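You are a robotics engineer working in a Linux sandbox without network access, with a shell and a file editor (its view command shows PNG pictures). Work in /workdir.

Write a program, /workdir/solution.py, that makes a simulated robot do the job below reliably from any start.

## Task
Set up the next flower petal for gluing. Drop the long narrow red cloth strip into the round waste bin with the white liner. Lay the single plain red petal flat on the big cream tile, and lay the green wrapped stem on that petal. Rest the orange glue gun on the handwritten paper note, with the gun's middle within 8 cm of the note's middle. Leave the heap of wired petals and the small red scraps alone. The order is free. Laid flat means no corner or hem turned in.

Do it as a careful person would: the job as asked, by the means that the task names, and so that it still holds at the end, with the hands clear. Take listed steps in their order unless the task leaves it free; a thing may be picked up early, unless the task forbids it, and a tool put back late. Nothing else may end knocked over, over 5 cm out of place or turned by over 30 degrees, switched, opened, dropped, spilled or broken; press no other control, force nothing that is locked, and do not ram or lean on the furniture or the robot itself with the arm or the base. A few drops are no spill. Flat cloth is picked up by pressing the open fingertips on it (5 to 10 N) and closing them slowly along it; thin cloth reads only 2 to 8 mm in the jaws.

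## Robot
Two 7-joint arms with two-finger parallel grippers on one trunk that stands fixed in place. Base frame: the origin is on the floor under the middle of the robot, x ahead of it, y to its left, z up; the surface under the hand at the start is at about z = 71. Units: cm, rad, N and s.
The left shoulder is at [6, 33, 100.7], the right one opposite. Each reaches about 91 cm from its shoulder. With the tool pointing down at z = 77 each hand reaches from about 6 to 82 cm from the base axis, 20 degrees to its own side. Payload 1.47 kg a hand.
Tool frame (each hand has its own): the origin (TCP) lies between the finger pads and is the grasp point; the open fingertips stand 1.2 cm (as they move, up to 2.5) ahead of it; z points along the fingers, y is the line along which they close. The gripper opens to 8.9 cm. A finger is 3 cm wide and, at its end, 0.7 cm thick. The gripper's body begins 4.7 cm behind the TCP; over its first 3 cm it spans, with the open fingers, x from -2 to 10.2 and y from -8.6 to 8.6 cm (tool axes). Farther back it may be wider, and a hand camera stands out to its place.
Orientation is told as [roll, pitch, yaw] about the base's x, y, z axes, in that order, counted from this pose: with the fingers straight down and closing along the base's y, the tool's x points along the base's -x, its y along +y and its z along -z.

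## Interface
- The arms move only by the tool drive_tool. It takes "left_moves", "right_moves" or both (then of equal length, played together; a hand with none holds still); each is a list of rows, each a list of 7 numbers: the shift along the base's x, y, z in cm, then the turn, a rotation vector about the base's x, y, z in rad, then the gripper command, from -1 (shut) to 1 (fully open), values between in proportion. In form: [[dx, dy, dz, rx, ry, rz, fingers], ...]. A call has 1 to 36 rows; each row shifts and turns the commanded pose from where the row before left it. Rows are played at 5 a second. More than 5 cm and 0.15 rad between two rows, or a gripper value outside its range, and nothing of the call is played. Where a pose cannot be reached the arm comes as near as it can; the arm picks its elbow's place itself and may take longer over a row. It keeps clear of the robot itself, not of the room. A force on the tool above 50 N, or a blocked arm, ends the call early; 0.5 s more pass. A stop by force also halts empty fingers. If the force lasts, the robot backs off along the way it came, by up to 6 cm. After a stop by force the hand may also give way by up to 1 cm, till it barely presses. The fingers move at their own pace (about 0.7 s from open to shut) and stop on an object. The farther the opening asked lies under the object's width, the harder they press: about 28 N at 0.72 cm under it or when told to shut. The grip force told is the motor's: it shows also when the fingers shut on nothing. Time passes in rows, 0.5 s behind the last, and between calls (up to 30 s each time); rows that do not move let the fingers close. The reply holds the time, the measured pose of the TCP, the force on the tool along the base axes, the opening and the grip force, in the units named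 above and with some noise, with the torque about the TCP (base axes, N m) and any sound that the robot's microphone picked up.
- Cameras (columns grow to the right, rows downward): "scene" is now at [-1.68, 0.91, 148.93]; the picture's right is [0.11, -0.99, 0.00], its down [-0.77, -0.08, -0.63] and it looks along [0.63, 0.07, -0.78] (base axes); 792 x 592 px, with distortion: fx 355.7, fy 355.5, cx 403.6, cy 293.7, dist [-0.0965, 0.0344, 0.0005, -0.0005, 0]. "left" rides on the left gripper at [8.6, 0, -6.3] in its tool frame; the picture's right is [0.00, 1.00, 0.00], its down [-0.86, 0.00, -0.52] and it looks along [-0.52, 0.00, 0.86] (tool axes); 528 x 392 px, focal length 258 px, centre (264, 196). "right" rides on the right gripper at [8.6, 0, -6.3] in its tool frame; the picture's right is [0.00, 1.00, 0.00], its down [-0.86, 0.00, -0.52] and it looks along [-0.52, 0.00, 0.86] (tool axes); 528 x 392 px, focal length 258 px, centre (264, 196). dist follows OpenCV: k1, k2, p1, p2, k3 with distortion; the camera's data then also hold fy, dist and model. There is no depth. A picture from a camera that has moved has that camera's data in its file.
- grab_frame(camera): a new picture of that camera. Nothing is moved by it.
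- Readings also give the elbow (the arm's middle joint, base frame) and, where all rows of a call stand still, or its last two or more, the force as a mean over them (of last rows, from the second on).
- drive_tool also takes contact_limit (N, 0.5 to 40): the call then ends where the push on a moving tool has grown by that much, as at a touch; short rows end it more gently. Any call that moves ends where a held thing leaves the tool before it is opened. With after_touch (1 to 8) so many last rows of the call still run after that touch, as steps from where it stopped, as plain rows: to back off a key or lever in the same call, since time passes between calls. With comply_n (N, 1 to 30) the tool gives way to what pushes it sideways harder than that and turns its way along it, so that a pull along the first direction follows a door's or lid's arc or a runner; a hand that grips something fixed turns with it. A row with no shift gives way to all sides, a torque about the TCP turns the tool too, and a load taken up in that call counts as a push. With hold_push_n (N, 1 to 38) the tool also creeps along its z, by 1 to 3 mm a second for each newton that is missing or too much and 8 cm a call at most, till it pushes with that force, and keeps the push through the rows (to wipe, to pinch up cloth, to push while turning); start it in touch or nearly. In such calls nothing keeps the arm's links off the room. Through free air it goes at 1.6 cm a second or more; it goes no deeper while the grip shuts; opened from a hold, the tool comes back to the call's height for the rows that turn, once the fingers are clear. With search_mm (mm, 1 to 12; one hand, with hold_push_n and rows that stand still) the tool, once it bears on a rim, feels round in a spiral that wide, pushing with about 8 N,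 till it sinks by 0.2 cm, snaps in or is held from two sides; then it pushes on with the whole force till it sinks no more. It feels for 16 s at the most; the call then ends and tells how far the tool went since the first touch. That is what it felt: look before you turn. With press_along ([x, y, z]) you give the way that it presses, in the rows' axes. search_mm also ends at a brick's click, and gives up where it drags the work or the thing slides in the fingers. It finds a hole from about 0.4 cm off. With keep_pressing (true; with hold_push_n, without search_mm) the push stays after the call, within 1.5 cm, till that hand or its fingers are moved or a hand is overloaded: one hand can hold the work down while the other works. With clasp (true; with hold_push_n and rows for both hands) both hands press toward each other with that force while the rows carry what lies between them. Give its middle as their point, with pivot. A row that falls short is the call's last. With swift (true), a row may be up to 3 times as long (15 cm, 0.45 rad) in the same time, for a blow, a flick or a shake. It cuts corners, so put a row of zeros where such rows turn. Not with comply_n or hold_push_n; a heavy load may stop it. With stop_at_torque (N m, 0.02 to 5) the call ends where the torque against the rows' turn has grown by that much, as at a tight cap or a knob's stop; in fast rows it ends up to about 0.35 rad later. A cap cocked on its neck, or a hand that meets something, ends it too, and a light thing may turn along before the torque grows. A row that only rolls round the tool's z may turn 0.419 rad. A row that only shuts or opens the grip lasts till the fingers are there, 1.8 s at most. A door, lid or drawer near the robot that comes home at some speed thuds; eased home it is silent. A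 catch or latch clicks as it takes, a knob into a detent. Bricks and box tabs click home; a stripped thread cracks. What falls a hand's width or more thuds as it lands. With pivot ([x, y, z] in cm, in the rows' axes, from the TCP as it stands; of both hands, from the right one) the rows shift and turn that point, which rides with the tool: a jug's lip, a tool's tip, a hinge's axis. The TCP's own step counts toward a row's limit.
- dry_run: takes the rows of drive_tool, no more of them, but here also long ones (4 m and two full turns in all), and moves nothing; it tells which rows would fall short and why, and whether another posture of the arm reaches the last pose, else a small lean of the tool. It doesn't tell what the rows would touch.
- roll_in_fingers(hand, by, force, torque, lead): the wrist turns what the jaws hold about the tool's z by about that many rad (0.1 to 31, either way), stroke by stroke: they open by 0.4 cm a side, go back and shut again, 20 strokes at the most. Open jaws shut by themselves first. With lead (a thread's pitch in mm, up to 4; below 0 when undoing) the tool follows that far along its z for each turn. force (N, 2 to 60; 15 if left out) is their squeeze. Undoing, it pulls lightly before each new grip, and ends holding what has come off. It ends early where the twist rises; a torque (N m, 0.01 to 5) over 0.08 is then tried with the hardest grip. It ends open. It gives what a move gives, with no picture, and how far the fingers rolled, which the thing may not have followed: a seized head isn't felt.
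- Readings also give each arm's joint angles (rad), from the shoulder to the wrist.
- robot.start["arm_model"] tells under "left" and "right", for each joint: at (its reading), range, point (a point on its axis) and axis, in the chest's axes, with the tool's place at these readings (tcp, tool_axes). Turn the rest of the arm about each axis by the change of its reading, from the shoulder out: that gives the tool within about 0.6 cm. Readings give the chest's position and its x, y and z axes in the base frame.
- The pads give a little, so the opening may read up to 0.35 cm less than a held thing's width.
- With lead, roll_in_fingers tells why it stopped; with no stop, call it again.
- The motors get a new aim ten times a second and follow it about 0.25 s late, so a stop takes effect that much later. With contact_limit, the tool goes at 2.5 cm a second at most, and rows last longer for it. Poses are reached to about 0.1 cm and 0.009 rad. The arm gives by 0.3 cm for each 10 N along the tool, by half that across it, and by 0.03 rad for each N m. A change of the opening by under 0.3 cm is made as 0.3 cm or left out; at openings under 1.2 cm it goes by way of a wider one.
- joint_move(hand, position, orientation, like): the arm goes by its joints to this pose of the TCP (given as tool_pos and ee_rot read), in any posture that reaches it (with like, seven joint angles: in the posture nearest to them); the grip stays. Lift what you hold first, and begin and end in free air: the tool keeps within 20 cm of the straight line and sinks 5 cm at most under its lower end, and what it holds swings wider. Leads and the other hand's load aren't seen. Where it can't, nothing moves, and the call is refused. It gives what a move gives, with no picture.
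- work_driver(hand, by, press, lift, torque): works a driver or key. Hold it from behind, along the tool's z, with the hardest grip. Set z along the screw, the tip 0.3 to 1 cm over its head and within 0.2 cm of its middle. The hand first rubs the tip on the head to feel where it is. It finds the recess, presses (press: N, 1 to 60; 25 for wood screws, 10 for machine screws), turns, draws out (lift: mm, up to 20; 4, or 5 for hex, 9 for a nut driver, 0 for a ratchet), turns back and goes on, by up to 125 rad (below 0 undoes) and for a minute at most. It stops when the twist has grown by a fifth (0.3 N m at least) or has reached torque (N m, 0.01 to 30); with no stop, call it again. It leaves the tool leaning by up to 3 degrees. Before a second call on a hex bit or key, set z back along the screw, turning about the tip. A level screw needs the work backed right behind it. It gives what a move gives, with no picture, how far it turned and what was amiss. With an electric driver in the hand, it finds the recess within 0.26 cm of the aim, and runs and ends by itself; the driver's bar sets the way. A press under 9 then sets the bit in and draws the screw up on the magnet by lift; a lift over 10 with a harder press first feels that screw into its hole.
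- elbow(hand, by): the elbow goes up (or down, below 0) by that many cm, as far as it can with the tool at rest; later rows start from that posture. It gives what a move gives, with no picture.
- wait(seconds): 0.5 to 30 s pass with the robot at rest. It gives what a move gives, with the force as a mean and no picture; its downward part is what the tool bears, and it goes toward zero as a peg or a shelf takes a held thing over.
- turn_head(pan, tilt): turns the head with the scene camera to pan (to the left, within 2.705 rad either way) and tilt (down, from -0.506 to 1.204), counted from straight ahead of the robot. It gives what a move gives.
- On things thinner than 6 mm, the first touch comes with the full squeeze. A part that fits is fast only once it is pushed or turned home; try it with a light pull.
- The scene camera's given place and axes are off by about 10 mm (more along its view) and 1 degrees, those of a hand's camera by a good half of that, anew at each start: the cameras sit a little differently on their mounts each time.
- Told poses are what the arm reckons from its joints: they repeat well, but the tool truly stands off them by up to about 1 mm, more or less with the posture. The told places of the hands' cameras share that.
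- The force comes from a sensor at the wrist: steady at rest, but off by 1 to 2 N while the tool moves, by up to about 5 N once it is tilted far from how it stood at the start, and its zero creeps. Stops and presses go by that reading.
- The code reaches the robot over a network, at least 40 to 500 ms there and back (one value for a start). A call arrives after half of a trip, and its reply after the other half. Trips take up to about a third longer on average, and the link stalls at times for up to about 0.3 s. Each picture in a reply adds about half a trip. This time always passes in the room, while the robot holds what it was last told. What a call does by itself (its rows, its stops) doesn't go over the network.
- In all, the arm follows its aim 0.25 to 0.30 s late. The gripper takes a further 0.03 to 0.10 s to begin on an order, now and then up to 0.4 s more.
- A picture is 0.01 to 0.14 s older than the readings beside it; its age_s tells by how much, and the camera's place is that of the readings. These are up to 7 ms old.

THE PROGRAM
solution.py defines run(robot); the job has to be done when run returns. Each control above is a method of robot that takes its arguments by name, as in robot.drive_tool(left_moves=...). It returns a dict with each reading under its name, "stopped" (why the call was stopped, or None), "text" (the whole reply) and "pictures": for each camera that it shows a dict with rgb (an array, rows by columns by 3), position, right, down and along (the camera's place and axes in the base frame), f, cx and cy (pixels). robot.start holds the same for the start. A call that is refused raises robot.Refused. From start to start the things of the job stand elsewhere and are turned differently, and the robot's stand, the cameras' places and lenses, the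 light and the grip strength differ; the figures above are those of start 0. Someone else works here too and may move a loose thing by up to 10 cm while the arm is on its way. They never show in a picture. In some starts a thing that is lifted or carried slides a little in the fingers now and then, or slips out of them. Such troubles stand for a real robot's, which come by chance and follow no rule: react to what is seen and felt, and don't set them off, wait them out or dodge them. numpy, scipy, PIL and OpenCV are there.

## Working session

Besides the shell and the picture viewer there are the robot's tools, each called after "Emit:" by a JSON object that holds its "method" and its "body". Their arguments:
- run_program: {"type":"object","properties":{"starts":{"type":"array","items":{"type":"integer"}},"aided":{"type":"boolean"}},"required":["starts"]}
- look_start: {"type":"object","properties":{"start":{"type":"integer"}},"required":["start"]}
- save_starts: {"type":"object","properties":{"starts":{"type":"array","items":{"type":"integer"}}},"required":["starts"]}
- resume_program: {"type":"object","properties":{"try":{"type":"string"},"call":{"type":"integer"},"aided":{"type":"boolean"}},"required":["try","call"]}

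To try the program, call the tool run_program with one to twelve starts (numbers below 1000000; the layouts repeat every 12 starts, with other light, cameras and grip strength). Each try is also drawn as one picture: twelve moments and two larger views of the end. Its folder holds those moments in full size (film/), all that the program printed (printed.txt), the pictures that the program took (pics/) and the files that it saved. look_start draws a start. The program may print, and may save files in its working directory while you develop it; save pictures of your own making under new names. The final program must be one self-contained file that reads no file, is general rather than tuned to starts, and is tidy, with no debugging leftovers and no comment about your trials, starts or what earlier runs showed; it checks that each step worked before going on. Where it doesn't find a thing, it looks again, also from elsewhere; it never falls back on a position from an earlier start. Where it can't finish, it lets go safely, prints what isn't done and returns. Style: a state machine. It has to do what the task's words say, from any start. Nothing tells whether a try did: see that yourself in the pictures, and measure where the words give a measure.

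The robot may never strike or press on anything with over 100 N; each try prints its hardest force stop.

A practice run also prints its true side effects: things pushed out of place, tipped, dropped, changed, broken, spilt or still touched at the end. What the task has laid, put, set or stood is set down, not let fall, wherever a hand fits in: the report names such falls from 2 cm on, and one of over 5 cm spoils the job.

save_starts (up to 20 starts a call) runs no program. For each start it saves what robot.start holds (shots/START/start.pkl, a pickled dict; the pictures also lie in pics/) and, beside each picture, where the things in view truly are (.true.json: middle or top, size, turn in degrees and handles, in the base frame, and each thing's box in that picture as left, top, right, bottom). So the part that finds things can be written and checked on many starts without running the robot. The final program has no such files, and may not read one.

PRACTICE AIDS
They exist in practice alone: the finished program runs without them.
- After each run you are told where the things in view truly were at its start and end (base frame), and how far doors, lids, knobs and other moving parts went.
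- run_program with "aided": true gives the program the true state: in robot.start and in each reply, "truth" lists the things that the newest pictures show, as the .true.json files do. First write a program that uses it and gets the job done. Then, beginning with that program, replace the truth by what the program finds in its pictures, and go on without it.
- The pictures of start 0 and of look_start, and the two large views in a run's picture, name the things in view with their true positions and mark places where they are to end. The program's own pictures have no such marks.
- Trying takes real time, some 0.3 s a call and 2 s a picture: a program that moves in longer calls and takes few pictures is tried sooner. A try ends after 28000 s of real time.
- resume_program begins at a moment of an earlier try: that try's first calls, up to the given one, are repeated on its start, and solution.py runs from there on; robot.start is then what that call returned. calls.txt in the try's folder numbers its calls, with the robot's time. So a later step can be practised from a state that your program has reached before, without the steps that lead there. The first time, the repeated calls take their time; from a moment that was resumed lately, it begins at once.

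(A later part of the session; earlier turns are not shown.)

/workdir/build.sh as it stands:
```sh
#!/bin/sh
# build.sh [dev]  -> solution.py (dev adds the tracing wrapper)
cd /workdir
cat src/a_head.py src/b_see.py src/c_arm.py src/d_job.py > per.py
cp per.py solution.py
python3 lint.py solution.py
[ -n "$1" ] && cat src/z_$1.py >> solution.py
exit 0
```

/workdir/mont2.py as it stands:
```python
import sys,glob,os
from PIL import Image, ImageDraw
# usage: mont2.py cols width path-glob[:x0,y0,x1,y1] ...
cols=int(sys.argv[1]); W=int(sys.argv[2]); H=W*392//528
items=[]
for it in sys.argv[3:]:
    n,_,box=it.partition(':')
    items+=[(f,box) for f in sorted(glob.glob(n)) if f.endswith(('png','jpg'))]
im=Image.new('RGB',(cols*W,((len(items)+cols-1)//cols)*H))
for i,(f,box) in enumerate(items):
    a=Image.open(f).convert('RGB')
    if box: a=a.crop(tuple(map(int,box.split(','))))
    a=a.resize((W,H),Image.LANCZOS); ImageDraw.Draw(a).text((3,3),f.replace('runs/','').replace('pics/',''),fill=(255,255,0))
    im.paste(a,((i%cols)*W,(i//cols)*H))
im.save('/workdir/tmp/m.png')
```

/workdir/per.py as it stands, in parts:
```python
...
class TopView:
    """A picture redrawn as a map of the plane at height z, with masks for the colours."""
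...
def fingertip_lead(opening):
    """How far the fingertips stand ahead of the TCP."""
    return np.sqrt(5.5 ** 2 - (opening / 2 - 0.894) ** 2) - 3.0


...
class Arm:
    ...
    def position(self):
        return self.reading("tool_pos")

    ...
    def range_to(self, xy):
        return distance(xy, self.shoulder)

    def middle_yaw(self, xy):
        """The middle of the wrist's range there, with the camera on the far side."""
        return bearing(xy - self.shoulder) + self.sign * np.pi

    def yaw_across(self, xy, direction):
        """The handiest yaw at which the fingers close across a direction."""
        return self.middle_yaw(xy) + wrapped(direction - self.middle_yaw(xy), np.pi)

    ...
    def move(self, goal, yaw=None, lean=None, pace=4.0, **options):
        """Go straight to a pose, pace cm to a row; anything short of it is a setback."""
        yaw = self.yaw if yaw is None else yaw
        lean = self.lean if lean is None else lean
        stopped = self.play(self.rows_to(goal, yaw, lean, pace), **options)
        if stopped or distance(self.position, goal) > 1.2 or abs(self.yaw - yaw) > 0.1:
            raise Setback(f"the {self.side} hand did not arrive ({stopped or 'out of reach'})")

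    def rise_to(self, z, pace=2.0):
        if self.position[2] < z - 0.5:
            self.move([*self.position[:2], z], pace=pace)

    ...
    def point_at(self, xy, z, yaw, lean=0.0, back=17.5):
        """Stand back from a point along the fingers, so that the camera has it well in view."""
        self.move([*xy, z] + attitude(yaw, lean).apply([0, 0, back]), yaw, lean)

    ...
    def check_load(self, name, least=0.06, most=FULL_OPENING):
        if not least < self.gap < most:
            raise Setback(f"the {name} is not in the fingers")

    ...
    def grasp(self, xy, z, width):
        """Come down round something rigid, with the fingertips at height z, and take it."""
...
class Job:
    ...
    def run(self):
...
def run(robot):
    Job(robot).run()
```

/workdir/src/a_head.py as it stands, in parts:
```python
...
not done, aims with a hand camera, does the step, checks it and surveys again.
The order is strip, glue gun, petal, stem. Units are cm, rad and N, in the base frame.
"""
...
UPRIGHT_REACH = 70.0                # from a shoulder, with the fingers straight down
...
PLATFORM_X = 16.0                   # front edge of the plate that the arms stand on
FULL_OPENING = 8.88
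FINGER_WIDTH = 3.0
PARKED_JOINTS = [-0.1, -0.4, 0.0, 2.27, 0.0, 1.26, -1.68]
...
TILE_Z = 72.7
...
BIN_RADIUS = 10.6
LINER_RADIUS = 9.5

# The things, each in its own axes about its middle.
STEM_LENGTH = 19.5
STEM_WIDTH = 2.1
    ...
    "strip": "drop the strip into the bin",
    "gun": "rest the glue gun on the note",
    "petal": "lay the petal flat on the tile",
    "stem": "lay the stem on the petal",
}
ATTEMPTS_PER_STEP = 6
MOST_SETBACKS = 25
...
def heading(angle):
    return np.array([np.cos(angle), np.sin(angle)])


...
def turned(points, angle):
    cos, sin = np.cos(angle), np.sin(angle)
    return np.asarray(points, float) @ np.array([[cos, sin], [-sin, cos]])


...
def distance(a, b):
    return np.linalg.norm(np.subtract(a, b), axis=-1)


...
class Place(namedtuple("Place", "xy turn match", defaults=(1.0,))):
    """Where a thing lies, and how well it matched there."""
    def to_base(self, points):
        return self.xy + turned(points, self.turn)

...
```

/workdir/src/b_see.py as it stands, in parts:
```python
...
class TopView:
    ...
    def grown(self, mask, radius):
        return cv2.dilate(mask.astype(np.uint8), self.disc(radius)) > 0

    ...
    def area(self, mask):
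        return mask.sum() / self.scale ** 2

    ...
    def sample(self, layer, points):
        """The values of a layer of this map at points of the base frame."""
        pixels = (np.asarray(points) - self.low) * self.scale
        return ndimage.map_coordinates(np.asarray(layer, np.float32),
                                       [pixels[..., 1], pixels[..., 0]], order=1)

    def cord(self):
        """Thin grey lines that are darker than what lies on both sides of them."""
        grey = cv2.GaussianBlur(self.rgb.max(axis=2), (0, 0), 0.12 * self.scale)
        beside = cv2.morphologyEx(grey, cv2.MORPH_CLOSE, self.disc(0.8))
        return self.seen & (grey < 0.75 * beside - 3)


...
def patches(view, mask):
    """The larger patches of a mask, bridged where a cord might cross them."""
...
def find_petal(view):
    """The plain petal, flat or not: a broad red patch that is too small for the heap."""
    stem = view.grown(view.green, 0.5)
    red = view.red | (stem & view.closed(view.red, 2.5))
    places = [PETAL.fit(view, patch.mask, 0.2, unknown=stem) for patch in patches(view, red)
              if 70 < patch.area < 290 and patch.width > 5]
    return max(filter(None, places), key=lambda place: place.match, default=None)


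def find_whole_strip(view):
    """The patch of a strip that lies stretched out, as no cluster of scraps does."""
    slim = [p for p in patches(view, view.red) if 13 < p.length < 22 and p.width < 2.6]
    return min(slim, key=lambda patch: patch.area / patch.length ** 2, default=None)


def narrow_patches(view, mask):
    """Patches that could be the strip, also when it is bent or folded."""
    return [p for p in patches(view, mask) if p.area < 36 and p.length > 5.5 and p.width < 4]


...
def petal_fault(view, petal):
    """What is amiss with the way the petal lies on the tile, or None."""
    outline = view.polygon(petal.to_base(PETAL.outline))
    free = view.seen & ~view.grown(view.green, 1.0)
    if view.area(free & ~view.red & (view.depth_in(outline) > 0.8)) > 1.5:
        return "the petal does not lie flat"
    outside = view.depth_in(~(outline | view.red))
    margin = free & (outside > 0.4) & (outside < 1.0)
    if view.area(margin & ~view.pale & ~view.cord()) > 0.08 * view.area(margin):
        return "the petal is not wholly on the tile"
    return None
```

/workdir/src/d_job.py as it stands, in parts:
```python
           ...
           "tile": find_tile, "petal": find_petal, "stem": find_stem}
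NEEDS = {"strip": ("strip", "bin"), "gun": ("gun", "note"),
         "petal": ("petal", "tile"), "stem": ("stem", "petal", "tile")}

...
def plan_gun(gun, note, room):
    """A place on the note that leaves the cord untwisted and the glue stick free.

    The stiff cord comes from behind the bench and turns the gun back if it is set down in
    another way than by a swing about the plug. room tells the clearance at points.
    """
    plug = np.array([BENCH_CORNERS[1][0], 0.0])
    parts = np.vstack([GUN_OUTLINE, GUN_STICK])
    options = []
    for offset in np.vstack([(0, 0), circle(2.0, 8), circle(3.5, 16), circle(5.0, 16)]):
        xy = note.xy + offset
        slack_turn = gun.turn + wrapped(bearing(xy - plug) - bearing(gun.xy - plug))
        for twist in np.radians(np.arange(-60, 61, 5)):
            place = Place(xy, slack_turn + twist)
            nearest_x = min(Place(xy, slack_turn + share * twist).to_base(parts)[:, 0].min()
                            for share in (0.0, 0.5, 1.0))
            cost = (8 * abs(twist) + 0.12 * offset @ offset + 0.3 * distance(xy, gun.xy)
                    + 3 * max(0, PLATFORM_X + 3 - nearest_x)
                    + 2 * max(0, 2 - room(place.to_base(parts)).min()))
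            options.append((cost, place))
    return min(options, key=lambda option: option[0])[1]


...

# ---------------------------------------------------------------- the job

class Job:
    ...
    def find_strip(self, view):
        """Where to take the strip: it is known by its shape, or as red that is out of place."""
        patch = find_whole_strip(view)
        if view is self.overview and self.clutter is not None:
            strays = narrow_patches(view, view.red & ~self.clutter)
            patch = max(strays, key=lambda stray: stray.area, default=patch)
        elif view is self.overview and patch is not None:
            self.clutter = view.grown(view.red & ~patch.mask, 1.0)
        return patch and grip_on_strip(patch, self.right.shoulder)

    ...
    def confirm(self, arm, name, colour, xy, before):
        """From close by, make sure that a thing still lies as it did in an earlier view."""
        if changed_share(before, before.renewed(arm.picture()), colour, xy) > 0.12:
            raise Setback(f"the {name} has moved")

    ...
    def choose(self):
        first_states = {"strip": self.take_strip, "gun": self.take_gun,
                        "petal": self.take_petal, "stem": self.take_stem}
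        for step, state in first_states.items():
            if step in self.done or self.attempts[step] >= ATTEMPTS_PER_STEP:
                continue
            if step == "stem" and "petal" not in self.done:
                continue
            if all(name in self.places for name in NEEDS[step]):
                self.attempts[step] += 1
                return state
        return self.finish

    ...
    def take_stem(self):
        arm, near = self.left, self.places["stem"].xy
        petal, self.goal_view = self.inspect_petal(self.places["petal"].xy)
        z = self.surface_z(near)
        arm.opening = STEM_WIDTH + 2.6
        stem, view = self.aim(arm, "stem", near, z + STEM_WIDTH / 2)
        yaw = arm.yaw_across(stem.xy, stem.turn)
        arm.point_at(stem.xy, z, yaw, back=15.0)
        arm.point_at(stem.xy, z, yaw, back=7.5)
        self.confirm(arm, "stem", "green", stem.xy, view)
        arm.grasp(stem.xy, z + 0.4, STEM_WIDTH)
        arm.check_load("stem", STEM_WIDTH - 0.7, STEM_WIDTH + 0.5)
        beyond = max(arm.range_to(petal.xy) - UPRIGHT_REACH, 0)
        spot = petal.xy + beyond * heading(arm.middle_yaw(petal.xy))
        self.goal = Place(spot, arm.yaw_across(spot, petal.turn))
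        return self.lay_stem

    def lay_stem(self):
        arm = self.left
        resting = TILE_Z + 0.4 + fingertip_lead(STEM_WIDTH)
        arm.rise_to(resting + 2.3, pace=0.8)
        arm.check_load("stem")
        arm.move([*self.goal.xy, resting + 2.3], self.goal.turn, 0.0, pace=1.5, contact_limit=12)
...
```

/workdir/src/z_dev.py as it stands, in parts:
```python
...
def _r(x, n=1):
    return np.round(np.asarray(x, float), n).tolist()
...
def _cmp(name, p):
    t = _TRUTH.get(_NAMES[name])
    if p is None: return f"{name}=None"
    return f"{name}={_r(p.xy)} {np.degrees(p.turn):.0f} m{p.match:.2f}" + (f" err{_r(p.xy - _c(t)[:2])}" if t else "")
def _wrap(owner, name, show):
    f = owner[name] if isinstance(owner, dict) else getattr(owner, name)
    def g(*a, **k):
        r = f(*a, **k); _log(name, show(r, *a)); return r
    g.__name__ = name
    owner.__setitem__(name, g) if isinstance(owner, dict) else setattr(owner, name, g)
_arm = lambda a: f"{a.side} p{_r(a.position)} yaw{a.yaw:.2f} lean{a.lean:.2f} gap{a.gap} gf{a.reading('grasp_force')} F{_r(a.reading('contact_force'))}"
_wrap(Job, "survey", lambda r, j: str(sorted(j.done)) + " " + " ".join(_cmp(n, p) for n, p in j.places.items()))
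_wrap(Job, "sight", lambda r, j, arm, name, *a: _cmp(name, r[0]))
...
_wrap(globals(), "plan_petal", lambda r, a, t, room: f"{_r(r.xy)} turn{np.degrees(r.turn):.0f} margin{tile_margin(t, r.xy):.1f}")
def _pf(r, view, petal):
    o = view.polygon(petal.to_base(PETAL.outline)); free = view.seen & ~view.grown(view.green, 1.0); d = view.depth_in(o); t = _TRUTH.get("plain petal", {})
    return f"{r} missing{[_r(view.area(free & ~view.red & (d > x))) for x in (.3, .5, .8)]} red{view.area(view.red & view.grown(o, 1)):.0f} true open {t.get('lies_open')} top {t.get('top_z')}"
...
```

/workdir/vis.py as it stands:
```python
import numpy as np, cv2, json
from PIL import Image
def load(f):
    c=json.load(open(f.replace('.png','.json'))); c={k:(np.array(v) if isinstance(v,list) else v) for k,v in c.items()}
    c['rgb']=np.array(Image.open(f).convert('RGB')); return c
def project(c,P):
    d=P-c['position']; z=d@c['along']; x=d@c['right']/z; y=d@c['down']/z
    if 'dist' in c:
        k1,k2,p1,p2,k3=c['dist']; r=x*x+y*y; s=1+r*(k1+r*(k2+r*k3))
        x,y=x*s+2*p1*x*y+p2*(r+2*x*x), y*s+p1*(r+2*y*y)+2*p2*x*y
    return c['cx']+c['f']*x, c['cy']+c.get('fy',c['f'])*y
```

```bash
cd /workdir && ls runs/008_start0 runs/008_start0/pics | grep -v json | tr '\n' ' '; head -75 runs/008_start0/log.txt | cut -c1-260
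```

```text
runs/008_start0: calls.txt film film.png log.txt pics printed.txt solution.py  runs/008_start0/pics: 000_left.png 000_right.png 000_scene.png 005_scene.png 008_right.png 012_right.png 015_right.png 017_right.png 036_scene.png 039_right.png 041_right.png 046_right.png 050_right.png 067_right.png 070_scene.png 073_left.png 075_left.png 079_left.png 082_left.png 099_left.png 103_scene.png 105_left.png 108_left.png 111_left.png 115_left.png 131_left.png 134_scene.png 136_left.png 138_left.png 142_left.png 145_left.png 161_left.png 164_scene.png 166_left.png 168_left.png 172_left.png 175_left.png 190_left.png 194_scene.png 196_left.png 198_left.png 201_left.png 205_left.png 220_left.png 224_scene.png 226_left.png 228_left.png 231_left.png 235_left.png 250_left.png 253_scene.png [  4   6.3] survey [] bin=[60.0, -23.8] 2 m0.84 err[-1.2, 0.4] note=[30.2, -23.9] 93 m0.81 err[-0.8, 1.1] gun=[36.1, -5.0] -66 m0.79 err[-0.0, 0.3] tile=[74.1, 26.9] -1 m0.96 err[0.3, -0.1] petal=[30.5, 34.7] -1 m0.90 err[-0.4, -0.3] stem=[35.4, 15.2] 148 m0.6
[  6  13.9] sight bin=[60.6, -23.8] 5 m0.80 err[-0.6, 0.4]
[  9  21.3] sight bin=[61.4, -24.2] 6 m0.81 err[0.2, 0.0]
[  9  21.3] aim_twice bin=[61.0, -24.0] 6 m0.81 err[-0.2, 0.2] shift[0.25, 0.38]
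[ 13  28.9] changed_share 0.000
[ 15  35.6] feel_down_to True right p[64.7, 17.5, 75.5] yaw-2.63 lean0.41 gap3.48 gf0.0 F[0.0, 0.2, 0.9]
[ 17  46.3] pinch None right p[64.8, 17.6, 75.5] yaw-2.63 lean0.41 gap0.15 gf5.3 F[-1.3, -1.3, 7.1]
[ 17  46.3] check_load None right p[64.8, 17.6, 75.5] yaw-2.63 lean0.41 gap0.15 gf5.3 F[-1.3, -1.3, 7.1]
[ 18  49.0]    truth cloth strip [69.0, 18.1, 72.9] -> [66.7, 17.3, 83.3] None None 0.86 85.8
[ 18  49.0] check_load None right p[63.3, 16.6, 87.8] yaw-2.63 lean0.41 gap0.12 gf27.7 F[-0.1, -0.2, 0.3]
[ 19  53.1]    truth cloth strip [66.7, 17.3, 83.3] -> [50.6, -2.5, 82.6] None None 0.66 87.2
[ 20  56.6]    truth cloth strip [50.6, -2.5, 82.6] -> [61.1, -25.2, 82.8] None None 0.69 87.2
[ 20  56.6] check_load None right p[59.6, -24.2, 88.0] yaw-2.98 lean0.00 gap0.12 gf28.6 F[0.0, 0.1, 0.3]
[ 21  59.1]    truth cloth strip [61.1, -25.2, 82.8] -> [61.1, -24.9, 71.4] None None 0.7 75.9
[ 21  59.1] check_load None right p[59.5, -24.2, 76.8] yaw-2.98 lean0.00 gap0.12 gf27.9 F[-0.1, -0.1, 0.3]
[ 22  61.6]    truth cloth strip [61.1, -24.9, 71.4] -> [63.9, -26.0, 56.3] None None 0.81 58.4
[ 26  68.0] survey ['strip'] bin=[60.0, -23.8] 2 m0.84 err[-1.2, 0.4] note=[30.2, -23.9] 93 m0.81 err[-0.8, 1.1] gun=[36.1, -5.0] -66 m0.79 err[-0.0, 0.3] tile=[74.1, 26.9] -1 m0.96 err[0.3, -0.1] petal=[30.4, 34.6] -0 m0.90 err[-0.5, -0.4] stem=[35.4, 15.2] 1
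[ 28  75.5] sight note=[30.8, -25.0] 94 m0.86 err[-0.2, 0.0]
[ 30  80.4] sight gun=[36.2, -5.3] -65 m0.82 err[0.1, -0.0]
[ 33  88.0] sight gun=[35.8, -4.7] -65 m0.73 err[-0.3, 0.6]
[ 33  88.0] aim_twice gun=[36.0, -5.0] -65 m0.73 err[-0.1, 0.3] shift[-0.11, 0.44]
[ 33  88.0] plan_gun [35.4, -23.0] off[4.6, 1.9] swing14 tip[17.5, -7.6]
[ 36  93.5] changed_share 0.014
[ 38  98.9] feel_down_to False right p[37.1, 0.2, 74.1] yaw-2.70 lean-0.00 gap5.65 gf0.0 F[-0.2, 0.0, 0.0]
[ 39 101.2] grasp None right p[37.1, 0.2, 74.2] yaw-2.70 lean-0.00 gap3.05 gf27.7 F[-0.4, -0.3, 0.3]
[ 39 101.2] check_load None right p[37.1, 0.2, 74.2] yaw-2.70 lean-0.00 gap3.05 gf27.7 F[-0.4, -0.3, 0.3]
[ 40 103.1]    truth hot glue gun [36.1, -5.2, 72.3] -> [36.1, -5.2, 75.6] -66.0 0 None None
[ 40 103.1] check_load None right p[37.1, 0.2, 77.5] yaw-2.70 lean0.00 gap3.05 gf27.8 F[-0.1, -0.1, -1.1]
[ 41 111.2]    truth wrapped flower stem [35.2, 15.2, 72.0] -> [30.5, 9.5, 72.0] 138.0 47 None None
[ 41 111.2]    truth hot glue gun [36.1, -5.2, 75.6] -> [35.5, -23.1, 75.6] -52.0 0 None None
[ 41 111.2] check_load None right p[35.3, -17.6, 77.5] yaw-2.46 lean-0.00 gap3.0 gf27.6 F[0.5, 0.0, -1.2]
[ 42 116.1]    truth hot glue gun [35.5, -23.1, 75.6] -> [35.4, -23.0, 72.8] -52.0 0 None None
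[ 43 117.9] feel_down_to True right p[35.2, -17.6, 74.2] yaw-2.46 lean-0.00 gap3.0 gf28.3 F[0.4, 0.0, -0.3]
[ 49 128.0] sight note=[31.1, -24.9] 94 m0.82 err[0.1, 0.1]
[ 52 133.0] survey ['gun', 'strip'] bin=[60.0, -23.8] 2 m0.85 err[-1.2, 0.4] note=[30.3, -23.9] 93 m0.79 err[-0.7, 1.1] gun=[35.3, -22.4] -51 m0.81 err[-0.1, 0.6] tile=[74.1, 26.9] -1 m0.96 err[0.3, -0.1] petal=[30.4, 34.6] 0 m0.90 err[-0.5, -0.4] stem=[30.6, 
[ 54 141.3] sight tile=[73.4, 27.4] 0 m0.94 err[-0.4, 0.4]
[ 54 141.3] plan_petal [67.4, 32.9] turn-0 margin14.0
[ 56 145.6] sight petal=[30.8, 36.0] -1 m0.94 err[-0.1, 1.0]
[ 59 153.3] sight petal=[30.4, 34.6] -1 m0.93 err[-0.5, -0.4]
[ 59 153.3] aim_twice petal=[30.6, 35.3] -1 m0.93 err[-0.3, 0.3] shift[-0.71, 0.26]
[ 62 159.1] changed_share 0.000
[ 64 164.5] feel_down_to True left p[34.2, 35.4, 73.6] yaw3.12 lean0.00 gap2.95 gf0.0 F[-0.1, 0.0, 0.4]
[ 66 170.3]    truth plain petal [31.1, 35.1, 71.1] -> [31.4, 35.0, 72.1] None None 0.83 75.9
[ 66 170.3] pinch None left p[34.3, 35.3, 73.6] yaw3.11 lean0.00 gap0.2 gf28.5 F[-0.2, -0.6, 6.3]
[ 66 170.3] check_load None left p[34.3, 35.3, 73.6] yaw3.11 lean0.00 gap0.2 gf28.5 F[-0.2, -0.6, 6.3]
[ 67 172.6]    truth plain petal [31.4, 35.0, 72.1] -> [31.1, 34.9, 80.9] None None 0.8 83.8
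[ 67 172.6] check_load None left p[34.1, 35.2, 83.5] yaw3.11 lean0.01 gap0.15 gf28.3 F[0.1, 0.1, -0.2]
[ 68 176.3]    truth plain petal [31.1, 34.9, 80.9] -> [63.9, 32.7, 81.0] None None 0.79 84.0
[ 68 176.3] check_load None left p[66.9, 33.1, 83.6] yaw3.14 lean0.00 gap0.15 gf28.4 F[0.0, 0.2, -0.1]
[ 69 178.9]    truth plain petal [63.9, 32.7, 81.0] -> [67.9, 32.5, 74.3] None None 0.85 77.4
[ 69 178.9] check_load None left p[70.9, 33.0, 76.4] yaw3.14 lean0.00 gap0.15 gf27.7 F[0.2, -0.1, 0.3]
[ 70 182.1] feel_down_to True left p[70.9, 33.0, 75.3] yaw3.14 lean0.00 gap0.15 gf28.2 F[0.3, 0.1, 1.1]
[ 72 186.6]    truth plain petal [68.1, 32.5, 73.7] -> [67.8, 33.1, 72.9] None None 1.0 73.4
[ 76 191.2] sight petal=[67.4, 33.3] 2 m0.86 err[-0.2, 0.2]
[ 76 191.2] petal_fault the petal is not wholly on the tile missing[1.0, 0.2, 0.0] red203 true open 1.0 top 73.4
[ 79 196.8] survey ['gun', 'strip'] bin=[60.0, -23.8] 2 m0.84 err[-1.2, 0.4] note=[30.3, -23.9] 93 m0.79 err[-0.7, 1.1] gun=[35.3, -22.4] -51 m0.81 err[-0.1, 0.6] tile=[74.1, 26.9] -1 m0.96 err[0.3, -0.1] petal=[67.9, 33.4] 0 m0.87 err[0.3, 0.3] stem=[30.6, 9.
[ 81 204.3] sight tile=[74.0, 27.2] -0 m0.97 err[0.2, 0.2]
[ 81 204.3] plan_petal [68.0, 33.2] turn0 margin14.0
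[ 83 208.8] sight petal=[67.4, 33.4] 2 m0.88 err[-0.2, 0.3]
[ 86 216.5] sight petal=[67.4, 33.4] 1 m0.87 err[-0.2, 0.3]
[ 86 216.5] aim_twice petal=[67.4, 33.4] 1 m0.87 err[-0.2, 0.3] shift[-0.73, 0.26]
[ 89 222.2] changed_share 0.000
[ 91 228.0] feel_down_to True left p[71.0, 33.5, 75.3] yaw3.17 lean-0.00 gap2.95 gf0.1 F[-0.1, 0.3, 0.4]
[ 93 237.9] pinch None left p[71.2, 33.5, 75.2] yaw3.17 lean0.01 gap0.45 gf2.9 F[-0.5, 0.3, 7.5]
[ 93 237.9] check_load None left p[71.2, 33.5, 75.2] yaw3.17 lean0.01 gap0.45 gf2.9 F[-0.5, 0.3, 7.5]
[ 94 240.1]    truth plain petal [68.1, 33.2, 73.7] -> [67.9, 33.0, 80.1] None None 0.81 82.8
[ 94 240.1] check_load None left p[71.0, 33.5, 83.2] yaw3.17 lean-0.00 gap0.15 gf28.0 F[0.0, 0.1, -0.1]
[ 95 241.4]    truth plain petal [67.9, 33.0, 80.1] -> [64.5, 32.8, 80.6] None None 0.81 83.2
[ 95 241.4] check_load None left p[67.5, 33.2, 83.7] yaw3.15 lean0.00 gap0.15 gf28.0 F[0.0, 0.1, 0.0]
[ 96 244.1]    truth plain petal [64.5, 32.8, 80.6] -> [68.4, 32.7, 73.9] None None 0.87 75.9
[ 96 244.1] check_load None left p[71.4, 33.2, 76.3] yaw3.15 lean0.00 gap0.15 gf27.9 F[0.1, 0.2, 0.0]
[ 97 247.1] feel_down_to True left p[71.5, 33.2, 75.4] yaw3.15 lean0.00 gap0.15 gf27.9 F[0.5, 0.5, 1.4]
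[ 99 251.9]    truth plain petal [68.6, 32.6, 73.6] -> [68.2, 33.5, 72.9] None None 1.0 73.4
[103 256.5] sight petal=[67.9, 33.8] 2 m0.85 err[-0.2, 0.3]
[103 256.5] petal_fault the petal is not wholly on the tile missing[0.7, 0.1, 0.0] red201 true open 1.0 top 73.6
```

```bash
cd /workdir && R=runs/008_start0/pics; python3 mont2.py 4 480 $R/036_scene.png:200,200,640,526 $R/046_right.png $R/050_right.png $R/070_scene.png:200,200,640,526 $R/067_right.png $R/073_left.png $R/099_left.png $R/250_left.png
```

```text
(no output)
```

View /workdir/tmp/m.png

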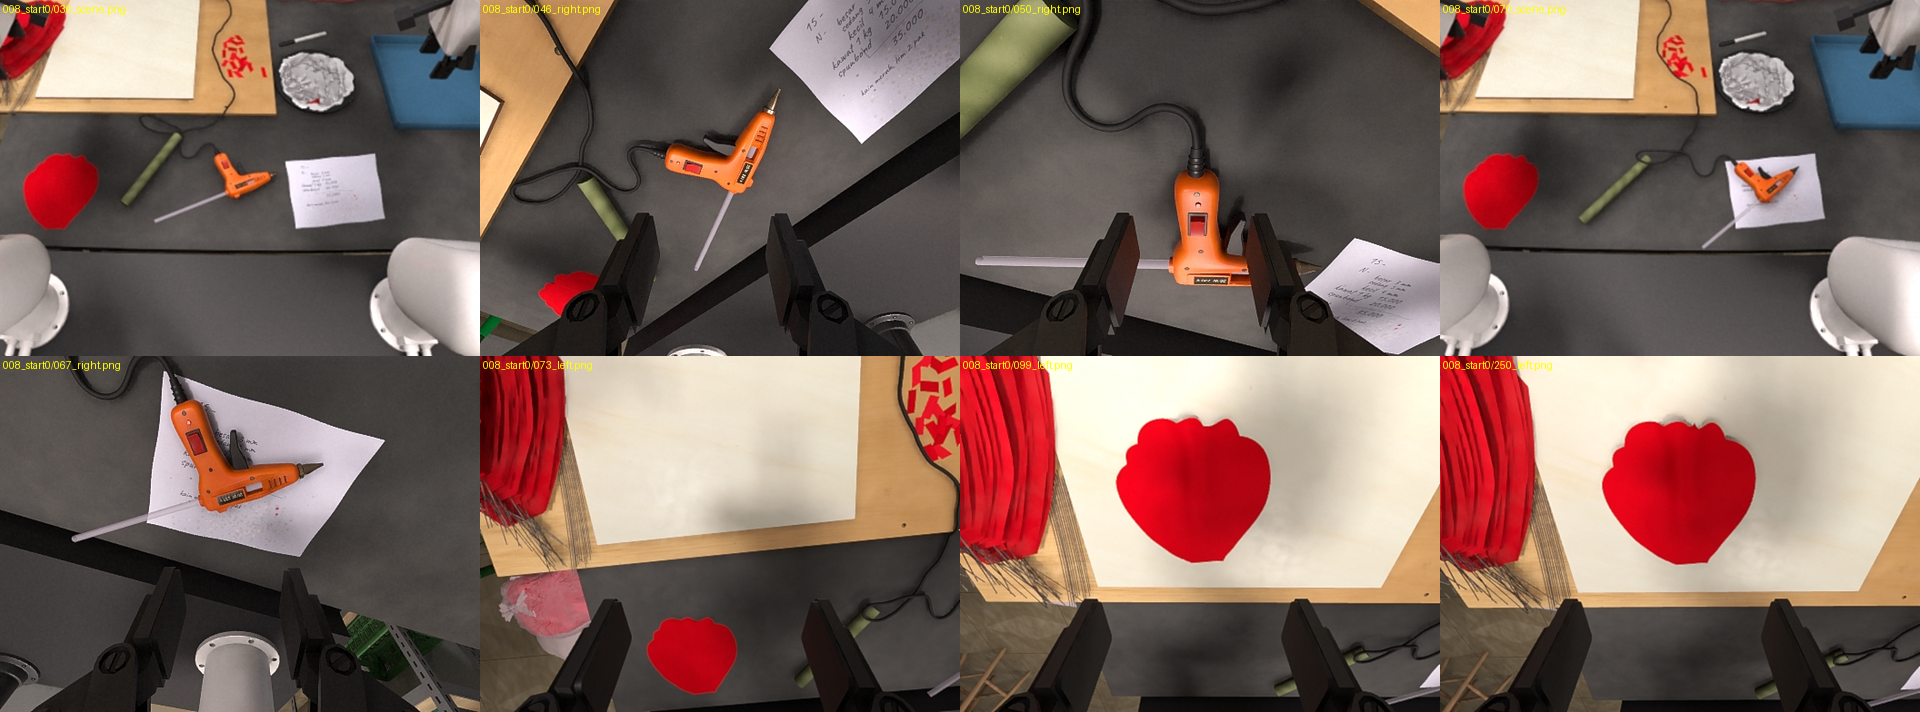

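```bash
cd /workdir && python3 - <<'EOF'
def sub(p,a,b):
    s=open(p).read(); assert s.count(a)==1,(p,a,s.count(a)); open(p,'w').write(s.replace(a,b))
sub('src/a_head.py',"strip, glue gun, petal, stem.","strip, petal, stem, glue gun.")
sub('src/a_head.py','''    "gun": "rest the glue gun on the note",
''','')
sub('src/a_head.py','''    "stem": "lay the stem on the petal",
''','''    "stem": "lay the stem on the petal",
    "gun": "rest the glue gun on the note",
''')
sub('src/b_see.py','''    if view.area(margin & ~view.pale & ~view.cord()) > 0.08 * view.area(margin):
        return "the petal is not wholly on the tile"
    return None
''','''    on_wood, on_tile = view.area(margin & view.coloured), view.area(margin & view.pale)
    if on_wood > 0.1 * view.area(margin) or on_tile < 0.3 * view.area(margin):
        return "the petal is not wholly on the tile"
    return None


def cord_crossings(view, stem):
    """Where along the stem, counted from its middle, the cord lies across it."""
    along, across = np.meshgrid(np.arange(1 - STEM_LENGTH / 2, STEM_LENGTH / 2 - 1, 0.125),
                                np.arange(-0.5, 0.6, 0.25))
    points = stem.to_base(np.dstack([along, across]))
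    dark = view.grown(view.cord() & ~view.green, 0.4)
    return along[0, view.sample(dark, points).min(axis=0) > 0.5]
''')
sub('src/d_job.py','''NEEDS = {"strip": ("strip", "bin"), "gun": ("gun", "note"),
         "petal": ("petal", "tile"), "stem": ("stem", "petal", "tile")}''','''NEEDS = {"strip": ("strip", "bin"), "petal": ("petal", "tile"),
         "stem": ("stem", "petal", "tile"), "gun": ("gun", "note")}''')
sub('src/d_job.py','''{"strip": self.take_strip, "gun": self.take_gun,
                        "petal": self.take_petal, "stem": self.take_stem}''','''{"strip": self.take_strip, "petal": self.take_petal,
                        "stem": self.take_stem, "gun": self.take_gun}''')
sub('src/d_job.py','''            nearest_x = min(Place(xy, slack_turn + share * twist).to_base(parts)[:, 0].min()
                            for share in (0.0, 0.5, 1.0))
''','''            nearest_x = np.array([Place(xy, slack_turn + share * twist).to_base(parts)[:, 0].min()
                                  for share in (0.0, 0.5, 1.0)])
''')
sub('src/d_job.py',"+ 3 * max(0, PLATFORM_X + 3 - nearest_x)","+ np.maximum(0, PLATFORM_X + 3.5 - nearest_x).sum()")
sub('src/d_job.py','''        patch = find_whole_strip(view)
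        if view is self.overview and self.clutter is not None:
            strays = narrow_patches(view, view.red & ~self.clutter)
''','''        red = view.red
        if "bin" in self.places:
            red = red & (distance(view.grid, self.places["bin"].xy) > BIN_MOUTH_RADIUS)
        patch = find_whole_strip(view, red)
        if view is self.overview and self.clutter is not None:
            strays = narrow_patches(view, red & ~self.clutter)
''')
sub('src/a_head.py',"LINER_RADIUS = 9.5\n","LINER_RADIUS = 9.5\nBIN_MOUTH_RADIUS = 7.5\n")
sub('src/b_see.py',"def find_whole_strip(view):","def find_whole_strip(view, mask):")
sub('src/b_see.py',"slim = [p for p in patches(view, view.red)","slim = [p for p in patches(view, mask)")
sub('src/d_job.py','''        yaw = arm.yaw_across(stem.xy, stem.turn)
        arm.point_at(stem.xy, z, yaw, back=15.0)
        arm.point_at(stem.xy, z, yaw, back=7.5)
        self.confirm(arm, "stem", "green", stem.xy, view)
        arm.grasp(stem.xy, z + 0.4, STEM_WIDTH)
        arm.check_load("stem", STEM_WIDTH - 0.7, STEM_WIDTH + 0.5)
        beyond = max(arm.range_to(petal.xy) - UPRIGHT_REACH, 0)
        spot = petal.xy + beyond * heading(arm.middle_yaw(petal.xy))
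        self.goal = Place(spot, arm.yaw_across(spot, petal.turn))
        return self.lay_stem

    def lay_stem(self):
        arm = self.left
        resting = TILE_Z + 0.4 + fingertip_lead(STEM_WIDTH)
        arm.rise_to(resting + 2.3, pace=0.8)
''','''        along, draw = plan_stem_grip(cord_crossings(view, stem))
        grip = stem.to_base((along, 0))
        yaw = arm.yaw_across(grip, stem.turn)
        arm.point_at(grip, z, yaw, back=15.0)
        arm.point_at(grip, z, yaw, back=7.5)
        self.confirm(arm, "stem", "green", grip, view)
        arm.grasp(grip, z + 0.4, STEM_WIDTH)
        arm.check_load("stem", STEM_WIDTH - 0.7, STEM_WIDTH + 0.5)
        if draw:
            arm.rise_to(PLATFORM_Z + 3.6, pace=0.8)
            arm.move([*stem.to_base((along + draw, 0)), arm.position[2]], pace=1.0, contact_limit=12)
        yaw_there = arm.yaw_across(petal.xy, petal.turn)
        spot = petal.xy + turned(grip - stem.xy, yaw_there - yaw)
        beyond = max(arm.range_to(spot) - UPRIGHT_REACH, 0)
        self.goal = Place(spot + beyond * heading(arm.middle_yaw(spot)), yaw_there)
        return self.lay_stem

    def lay_stem(self):
        arm = self.left
        resting = TILE_Z + 0.4 + fingertip_lead(STEM_WIDTH)
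        arm.rise_to(resting + 2.3, pace=0.8)
''')
sub('src/a_head.py',"FULL_OPENING = 8.88\n","PLATFORM_Z = 74.0\nFULL_OPENING = 8.88\n")
sub('src/d_job.py','''# ---------------------------------------------------------------- the job
''','''def plan_stem_grip(crossings):
    """Where along the stem to take it, and how far to draw it out from under the cord."""
    if len(crossings) == 0:
        return 0.0, 0.0
    way = -1 if crossings.min() + crossings.max() > 0 else 1
    last = (way * crossings).max()
    return way * np.clip(last + 2.5, 0.0, 4.0), way * (last + STEM_LENGTH / 2 + 3.0)


# ---------------------------------------------------------------- the job
''')
sub('src/z_dev.py','''def _pf(''','''_wrap(globals(), "plan_stem_grip", lambda r, c: f"{_r(r)} crossings{_r(c)}")
def _pf(''')
sub('src/z_dev.py','''" ".join(_cmp(n, p) for n, p in j.places.items())''','''" ".join(f"{n}:{p.match:.2f}" for n, p in j.places.items())''')
EOF
./build.sh dev
cat > lg.sh <<'EOF'
#!/bin/sh
# lg.sh run-glob : compact log
for d in /workdir/runs/$1; do echo "== $d"; grep -v "check_load\|feel_down\|truth cloth\|truth plain\| sight \(bin\|tile\)" $d/log.txt | sed 's/ None / /; s/wrapped flower //; s/hot glue //; s/handwritten //' | cut -c1-${2:-150}; done
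EOF
chmod +x lg.sh
```

```text
unused local contour in __init__
unused globals []
unused methods []
long lines [967]
```

Emit:
{"method": "run_program", "body": {"starts": [7,6], "aided": true}}

```text
start 7: the program ran to its end; ended at 567 s after 233 calls; force stops 0; side effects: none; picture: runs/009_start7/film.png
truly, at the start (base frame, cm): cloth strip middle [74.1, 8.3, 72.9], its own corners [[82.2, 11.2, 72.9], [65.6, 6.8, 72.8], [66.0, 5.4, 72.7], [82.6, 9.7, 72.8]], 100% lying open; waste bin middle [66.2, -34.2, 61.8], turned -90.0 degrees; plain petal middle [35.9, 25.0, 71.2], its own corners [[29.2, 29.7, 71.0], [26.7, 22.0, 71.0], [40.8, 18.3, 71.0], [43.0, 29.8, 71.0]], 100% lying open; work tile top [78.8, 17.0, 72.7], turned -90.0 degrees; wrapped flower stem middle [35.0, 9.0, 72.0], turned 0.0 degrees; hot glue gun middle [33.5, -5.7, 72.3], turned -63.0 degrees; handwritten note middle [36.0, -35.0, 71.0], its own corners [[27.5, -25.5, 71.0], [29.4, -44.5, 71.0], [44.7, -45.6, 71.0], [42.7, -24.5, 71.0]], 100% lying open; glue gun switch middle [32.6, -1.3, 73.7], turned to 12.0 degrees (shut -12.0, open 12.0); glue gun trigger middle [31.8, -5.1, 72.3], turned to -0.0 degrees (shut 0.0, open 22.0); glue gun cord middle [64.1, -2.9, 73.8]; stem wire middle [65.3, 38.2, 72.1], turned -4.0 degrees; stem wire middle [65.0, 39.1, 72.1], turned -5.0 degrees; stem wire middle [64.0, 40.6, 72.1], turned -7.0 degrees; stem wire middle [65.3, 38.8, 72.1], turned -5.0 degrees; stem wire middle [63.9, 40.9, 72.1], turned -7.0 degrees; stem wire middle [66.1, 37.9, 72.1], turned -4.0 degrees
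truly, at the end (base frame, cm): cloth strip middle [64.3, -36.0, 53.7], its own corners [[71.8, -38.7, 52.2], [58.7, -34.7, 58.7], [59.2, -33.4, 58.6], [72.1, -37.2, 52.2]], 95% lying open; waste bin middle [66.2, -34.2, 61.8], turned -90.0 degrees; plain petal middle [72.9, 23.4, 73.1], its own corners [[65.9, 19.5, 72.8], [71.6, 13.8, 72.7], [80.6, 25.4, 72.8], [72.5, 31.5, 73.0]], 99% lying open; work tile top [78.8, 17.0, 72.7], turned -90.0 degrees; wrapped flower stem middle [35.0, 9.0, 72.0], turned 0.0 degrees; hot glue gun middle [33.5, -5.7, 72.3], turned -63.0 degrees; handwritten note middle [36.0, -35.0, 71.0], its own corners [[27.5, -25.5, 71.0], [29.4, -44.5, 71.0], [44.7, -45.6, 71.0], [42.7, -24.5, 71.0]], 100% lying open; stem wire middle [63.9, 40.9, 72.1], turned -7.0 degrees; stem wire middle [64.0, 40.6, 72.1], turned -7.0 degrees; stem wire middle [64.2, 41.2, 72.1], turned -7.0 degrees; stem wire middle [65.0, 39.1, 72.1], turned -5.0 degrees; stem wire middle [65.0, 40.3, 72.1], turned -7.0 degrees; stem wire middle [65.0, 40.0, 72.1], turned -6.0 degrees; stem wire middle [65.3, 38.8, 72.1], turned -5.0 degrees; stem wire middle [65.3, 38.2, 72.1], turned -4.0 degrees; stem wire middle [65.6, 39.4, 72.1], turned -6.0 degrees
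truly, parts that move: glue gun switch turns from -12 (shut) to 12 (open) degrees: 12 at the start, 12 to 12 on the way, 12 at the end; glue gun trigger turns from 0 (shut) to 22 (open) degrees: -0 at the start, -0 to -0 on the way, -0 at the end; glue stick in the gun slides from 0 (shut) to 90 (open) mm: 0 at the start, 0 to 0 on the way, 0 at the end
Setback in check_petal: the petal is not wholly on the tile
Setback in check_petal: the petal is not wholly on the tile
Setback in check_petal: the petal is not wholly on the tile
Setback in check_petal: the petal is not wholly on the tile
Setback in check_petal: the petal is not wholly on the tile
Setback in check_petal: the petal is not wholly on the tile
Setback in take_gun: the gun is not where it was
Setback in take_gun: the gun is not where it was
Setback in take_gun: the gun is not where it was
Setback in take_gun: the gun is not where it was
Setback in take_gun: the gun is not where it was
Setback in take_gun: the gun is not where it was
Done: drop the strip into the bin
NOT DONE: lay the petal flat on the tile
NOT DONE: lay the stem on the petal
NOT DONE: rest the glue gun on the note

start 6: the program ran to its end; ended at 416 s after 205 calls; force stops 0; side effects: none; picture: runs/009_start6/film.png
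truly, at the start (base frame, cm): cloth strip middle [79.1, 13.2, 72.9], its own corners [[87.2, 16.2, 72.9], [70.6, 11.8, 72.8], [71.0, 10.4, 72.7], [87.6, 14.7, 72.8]], 100% lying open; waste bin middle [71.2, -29.2, 61.8], turned -90.0 degrees; plain petal middle [40.9, 30.0, 71.2], its own corners [[34.2, 34.7, 71.0], [31.7, 27.0, 71.0], [45.8, 23.3, 71.0], [48.0, 34.8, 71.0]], 100% lying open; work tile top [83.8, 22.0, 72.7], turned -90.0 degrees; wrapped flower stem middle [38.3, 8.8, 72.0], turned -155.0 degrees; hot glue gun middle [45.0, -11.1, 72.3], turned -19.0 degrees; handwritten note middle [41.0, -30.0, 71.0], its own corners [[32.4, -20.5, 71.0], [34.4, -39.5, 71.0], [49.7, -40.6, 71.0], [47.7, -19.5, 71.0]], 100% lying open; glue gun switch middle [41.3, -8.6, 73.7], turned to 12.0 degrees (shut -12.0, open 12.0); glue gun trigger middle [43.4, -11.9, 72.3], turned to -0.0 degrees (shut 0.0, open 22.0); glue stick in the gun middle [30.3, -10.8, 72.3], slid to 0.0 (shut 0.0, open 9.0); stem wire middle [70.3, 43.2, 72.1], turned -4.0 degrees; stem wire middle [70.0, 44.1, 72.1], turned -5.0 degrees; stem wire middle [70.3, 43.8, 72.1], turned -5.0 degrees; stem wire middle [69.0, 45.6, 72.1], turned -7.0 degrees; stem wire middle [71.1, 43.5, 72.1], turned -4.0 degrees; stem wire middle [68.9, 45.9, 72.1], turned -7.0 degrees
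truly, at the end (base frame, cm): cloth strip middle [75.1, -28.8, 52.6], its own corners [[73.1, -35.9, 51.8], [72.0, -22.4, 51.8], [71.8, -22.2, 53.3], [73.1, -35.9, 53.3]], 48% lying open; waste bin middle [71.2, -29.2, 61.8], turned -90.0 degrees; plain petal middle [75.6, 31.0, 73.1], its own corners [[71.1, 24.3, 72.8], [78.7, 21.9, 72.7], [81.7, 36.2, 73.0], [71.4, 38.1, 73.1]], 100% lying open; work tile top [83.8, 22.0, 72.7], turned -90.0 degrees; wrapped flower stem middle [38.2, 8.8, 72.0], turned -155.0 degrees; hot glue gun middle [43.6, -27.1, 72.3], turned -6.0 degrees; handwritten note middle [41.0, -30.0, 71.0], its own corners [[32.5, -20.5, 71.0], [34.4, -39.5, 71.0], [49.7, -40.6, 71.0], [47.7, -19.5, 71.0]], 100% lying open; glue gun switch middle [39.4, -25.4, 73.7], turned to 12.0 degrees (shut -12.0, open 12.0); glue gun trigger middle [42.2, -28.1, 72.4], turned to -0.0 degrees (shut 0.0, open 22.0); glue stick in the gun middle [29.2, -29.9, 72.4], slid to 0.0 (shut 0.0, open 9.0); stem wire middle [68.9, 45.9, 72.1], turned -7.0 degrees; stem wire middle [69.0, 45.6, 72.1], turned -7.0 degrees; stem wire middle [69.2, 46.2, 72.1], turned -7.0 degrees; stem wire middle [70.0, 44.1, 72.1], turned -5.0 degrees; stem wire middle [70.3, 43.2, 72.1], turned -4.0 degrees; stem wire middle [70.3, 43.8, 72.1], turned -5.0 degrees
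truly, parts that move: glue gun switch turns from -12 (shut) to 12 (open) degrees: 12 at the start, 12 to 12 on the way, 12 at the end; glue gun trigger turns from 0 (shut) to 22 (open) degrees: -0 at the start, -0 to -0 on the way, -0 at the end; glue stick in the gun slides from 0 (shut) to 90 (open) mm: 0 at the start, 0 to 0 on the way, 0 at the end
Setback in check_petal: the petal is not wholly on the tile
Setback in check_petal: the petal is not wholly on the tile
Setback in check_petal: the petal is not wholly on the tile
Setback in check_petal: the petal is not wholly on the tile
Setback in check_petal: the petal is not wholly on the tile
Setback in check_petal: the petal is not wholly on the tile
Done: drop the strip into the bin
NOT DONE: lay the petal flat on the tile
NOT DONE: lay the stem on the petal
Done: rest the glue gun on the note
```

```bash
cd /workdir && grep -h "petal_fault" runs/009_start7/log.txt runs/009_start6/log.txt | cut -c1-150 | head -4; grep -n "sight note\|sight gun" runs/009_start7/log.txt | head -3; ls runs/009_start7/pics/*.png | tail -8 | tr '\n' ' '; cat > t3.py <<'EOF'
import sys,glob
from per import *
from vis import load
from PIL import Image
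# t3.py z file... : top views + masks of hand pictures (no finger mask)
ims=[]
for f in sys.argv[2:]:
    c=load(f); z=float(sys.argv[1]); m=(c['position']+c['along']*(c['position'][2]-z)/-c['along'][2]*0.8)[:2]
    v=TopView(c,m-20,m+20,z,8); a=np.clip(v.rgb,0,255).astype('u1')*v.seen[...,None]; m=np.zeros_like(a)
    m[v.coloured]=(60,60,160); m[v.pale]=(255,255,255); m[v.red]=(255,0,0); m[v.orange]=(255,160,0); m[v.green]=(0,200,0); m[v.cord()]=(255,0,255)
    o=lambda x: np.ascontiguousarray(x.transpose(1,0,2)[::-1,::-1][:320,:320])
    ims.append(np.vstack([o(a),o(m)]))
Image.fromarray(np.hstack(ims)).save('tmp/m.png')
EOF
python3 - <<'EOF'
import glob,subprocess
a=sorted(glob.glob('/workdir/runs/009_start7/pics/*left.png')); b=sorted(glob.glob('/workdir/runs/009_start6/pics/*left.png')); c=sorted(glob.glob('/workdir/runs/009_start7/pics/*right.png'))
subprocess.run(['python3','t3.py','72.5',a[-1],b[-1],c[-3],c[-2],c[-1]])
EOF
```

```text
[ 50 125.9] petal_fault the petal is not wholly on the tile missing[0.1, 0.0, 0.0] red208 true open 1.0 top 73.5
[ 74 182.0] petal_fault the petal is not wholly on the tile missing[0.1, 0.0, 0.0] red206 true open 1.0 top 73.7
[ 98 238.9] petal_fault the petal is not wholly on the tile missing[1.4, 0.0, 0.0] red201 true open 1.0 top 74.0
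[122 291.2] petal_fault the petal is not wholly on the tile missing[0.2, 0.0, 0.0] red206 true open 1.0 top 73.7
123:[175 410.8] sight note=[35.9, -35.1] 94 m0.72 err[-0.1, -0.1]
124:[177 416.1] sight gun=[33.5, -5.8] -62 m0.66 err[-0.0, -0.1]
126:[185 438.0] sight note=[35.9, -35.1] 94 m0.73 err[-0.1, -0.1]
runs/009_start7/pics/254_right.png runs/009_start7/pics/256_right.png runs/009_start7/pics/259_right.png runs/009_start7/pics/263_scene.png runs/009_start7/pics/265_right.png runs/009_start7/pics/267_right.png runs/009_start7/pics/270_right.png runs/009_start7/pics/273_scene.png 
```

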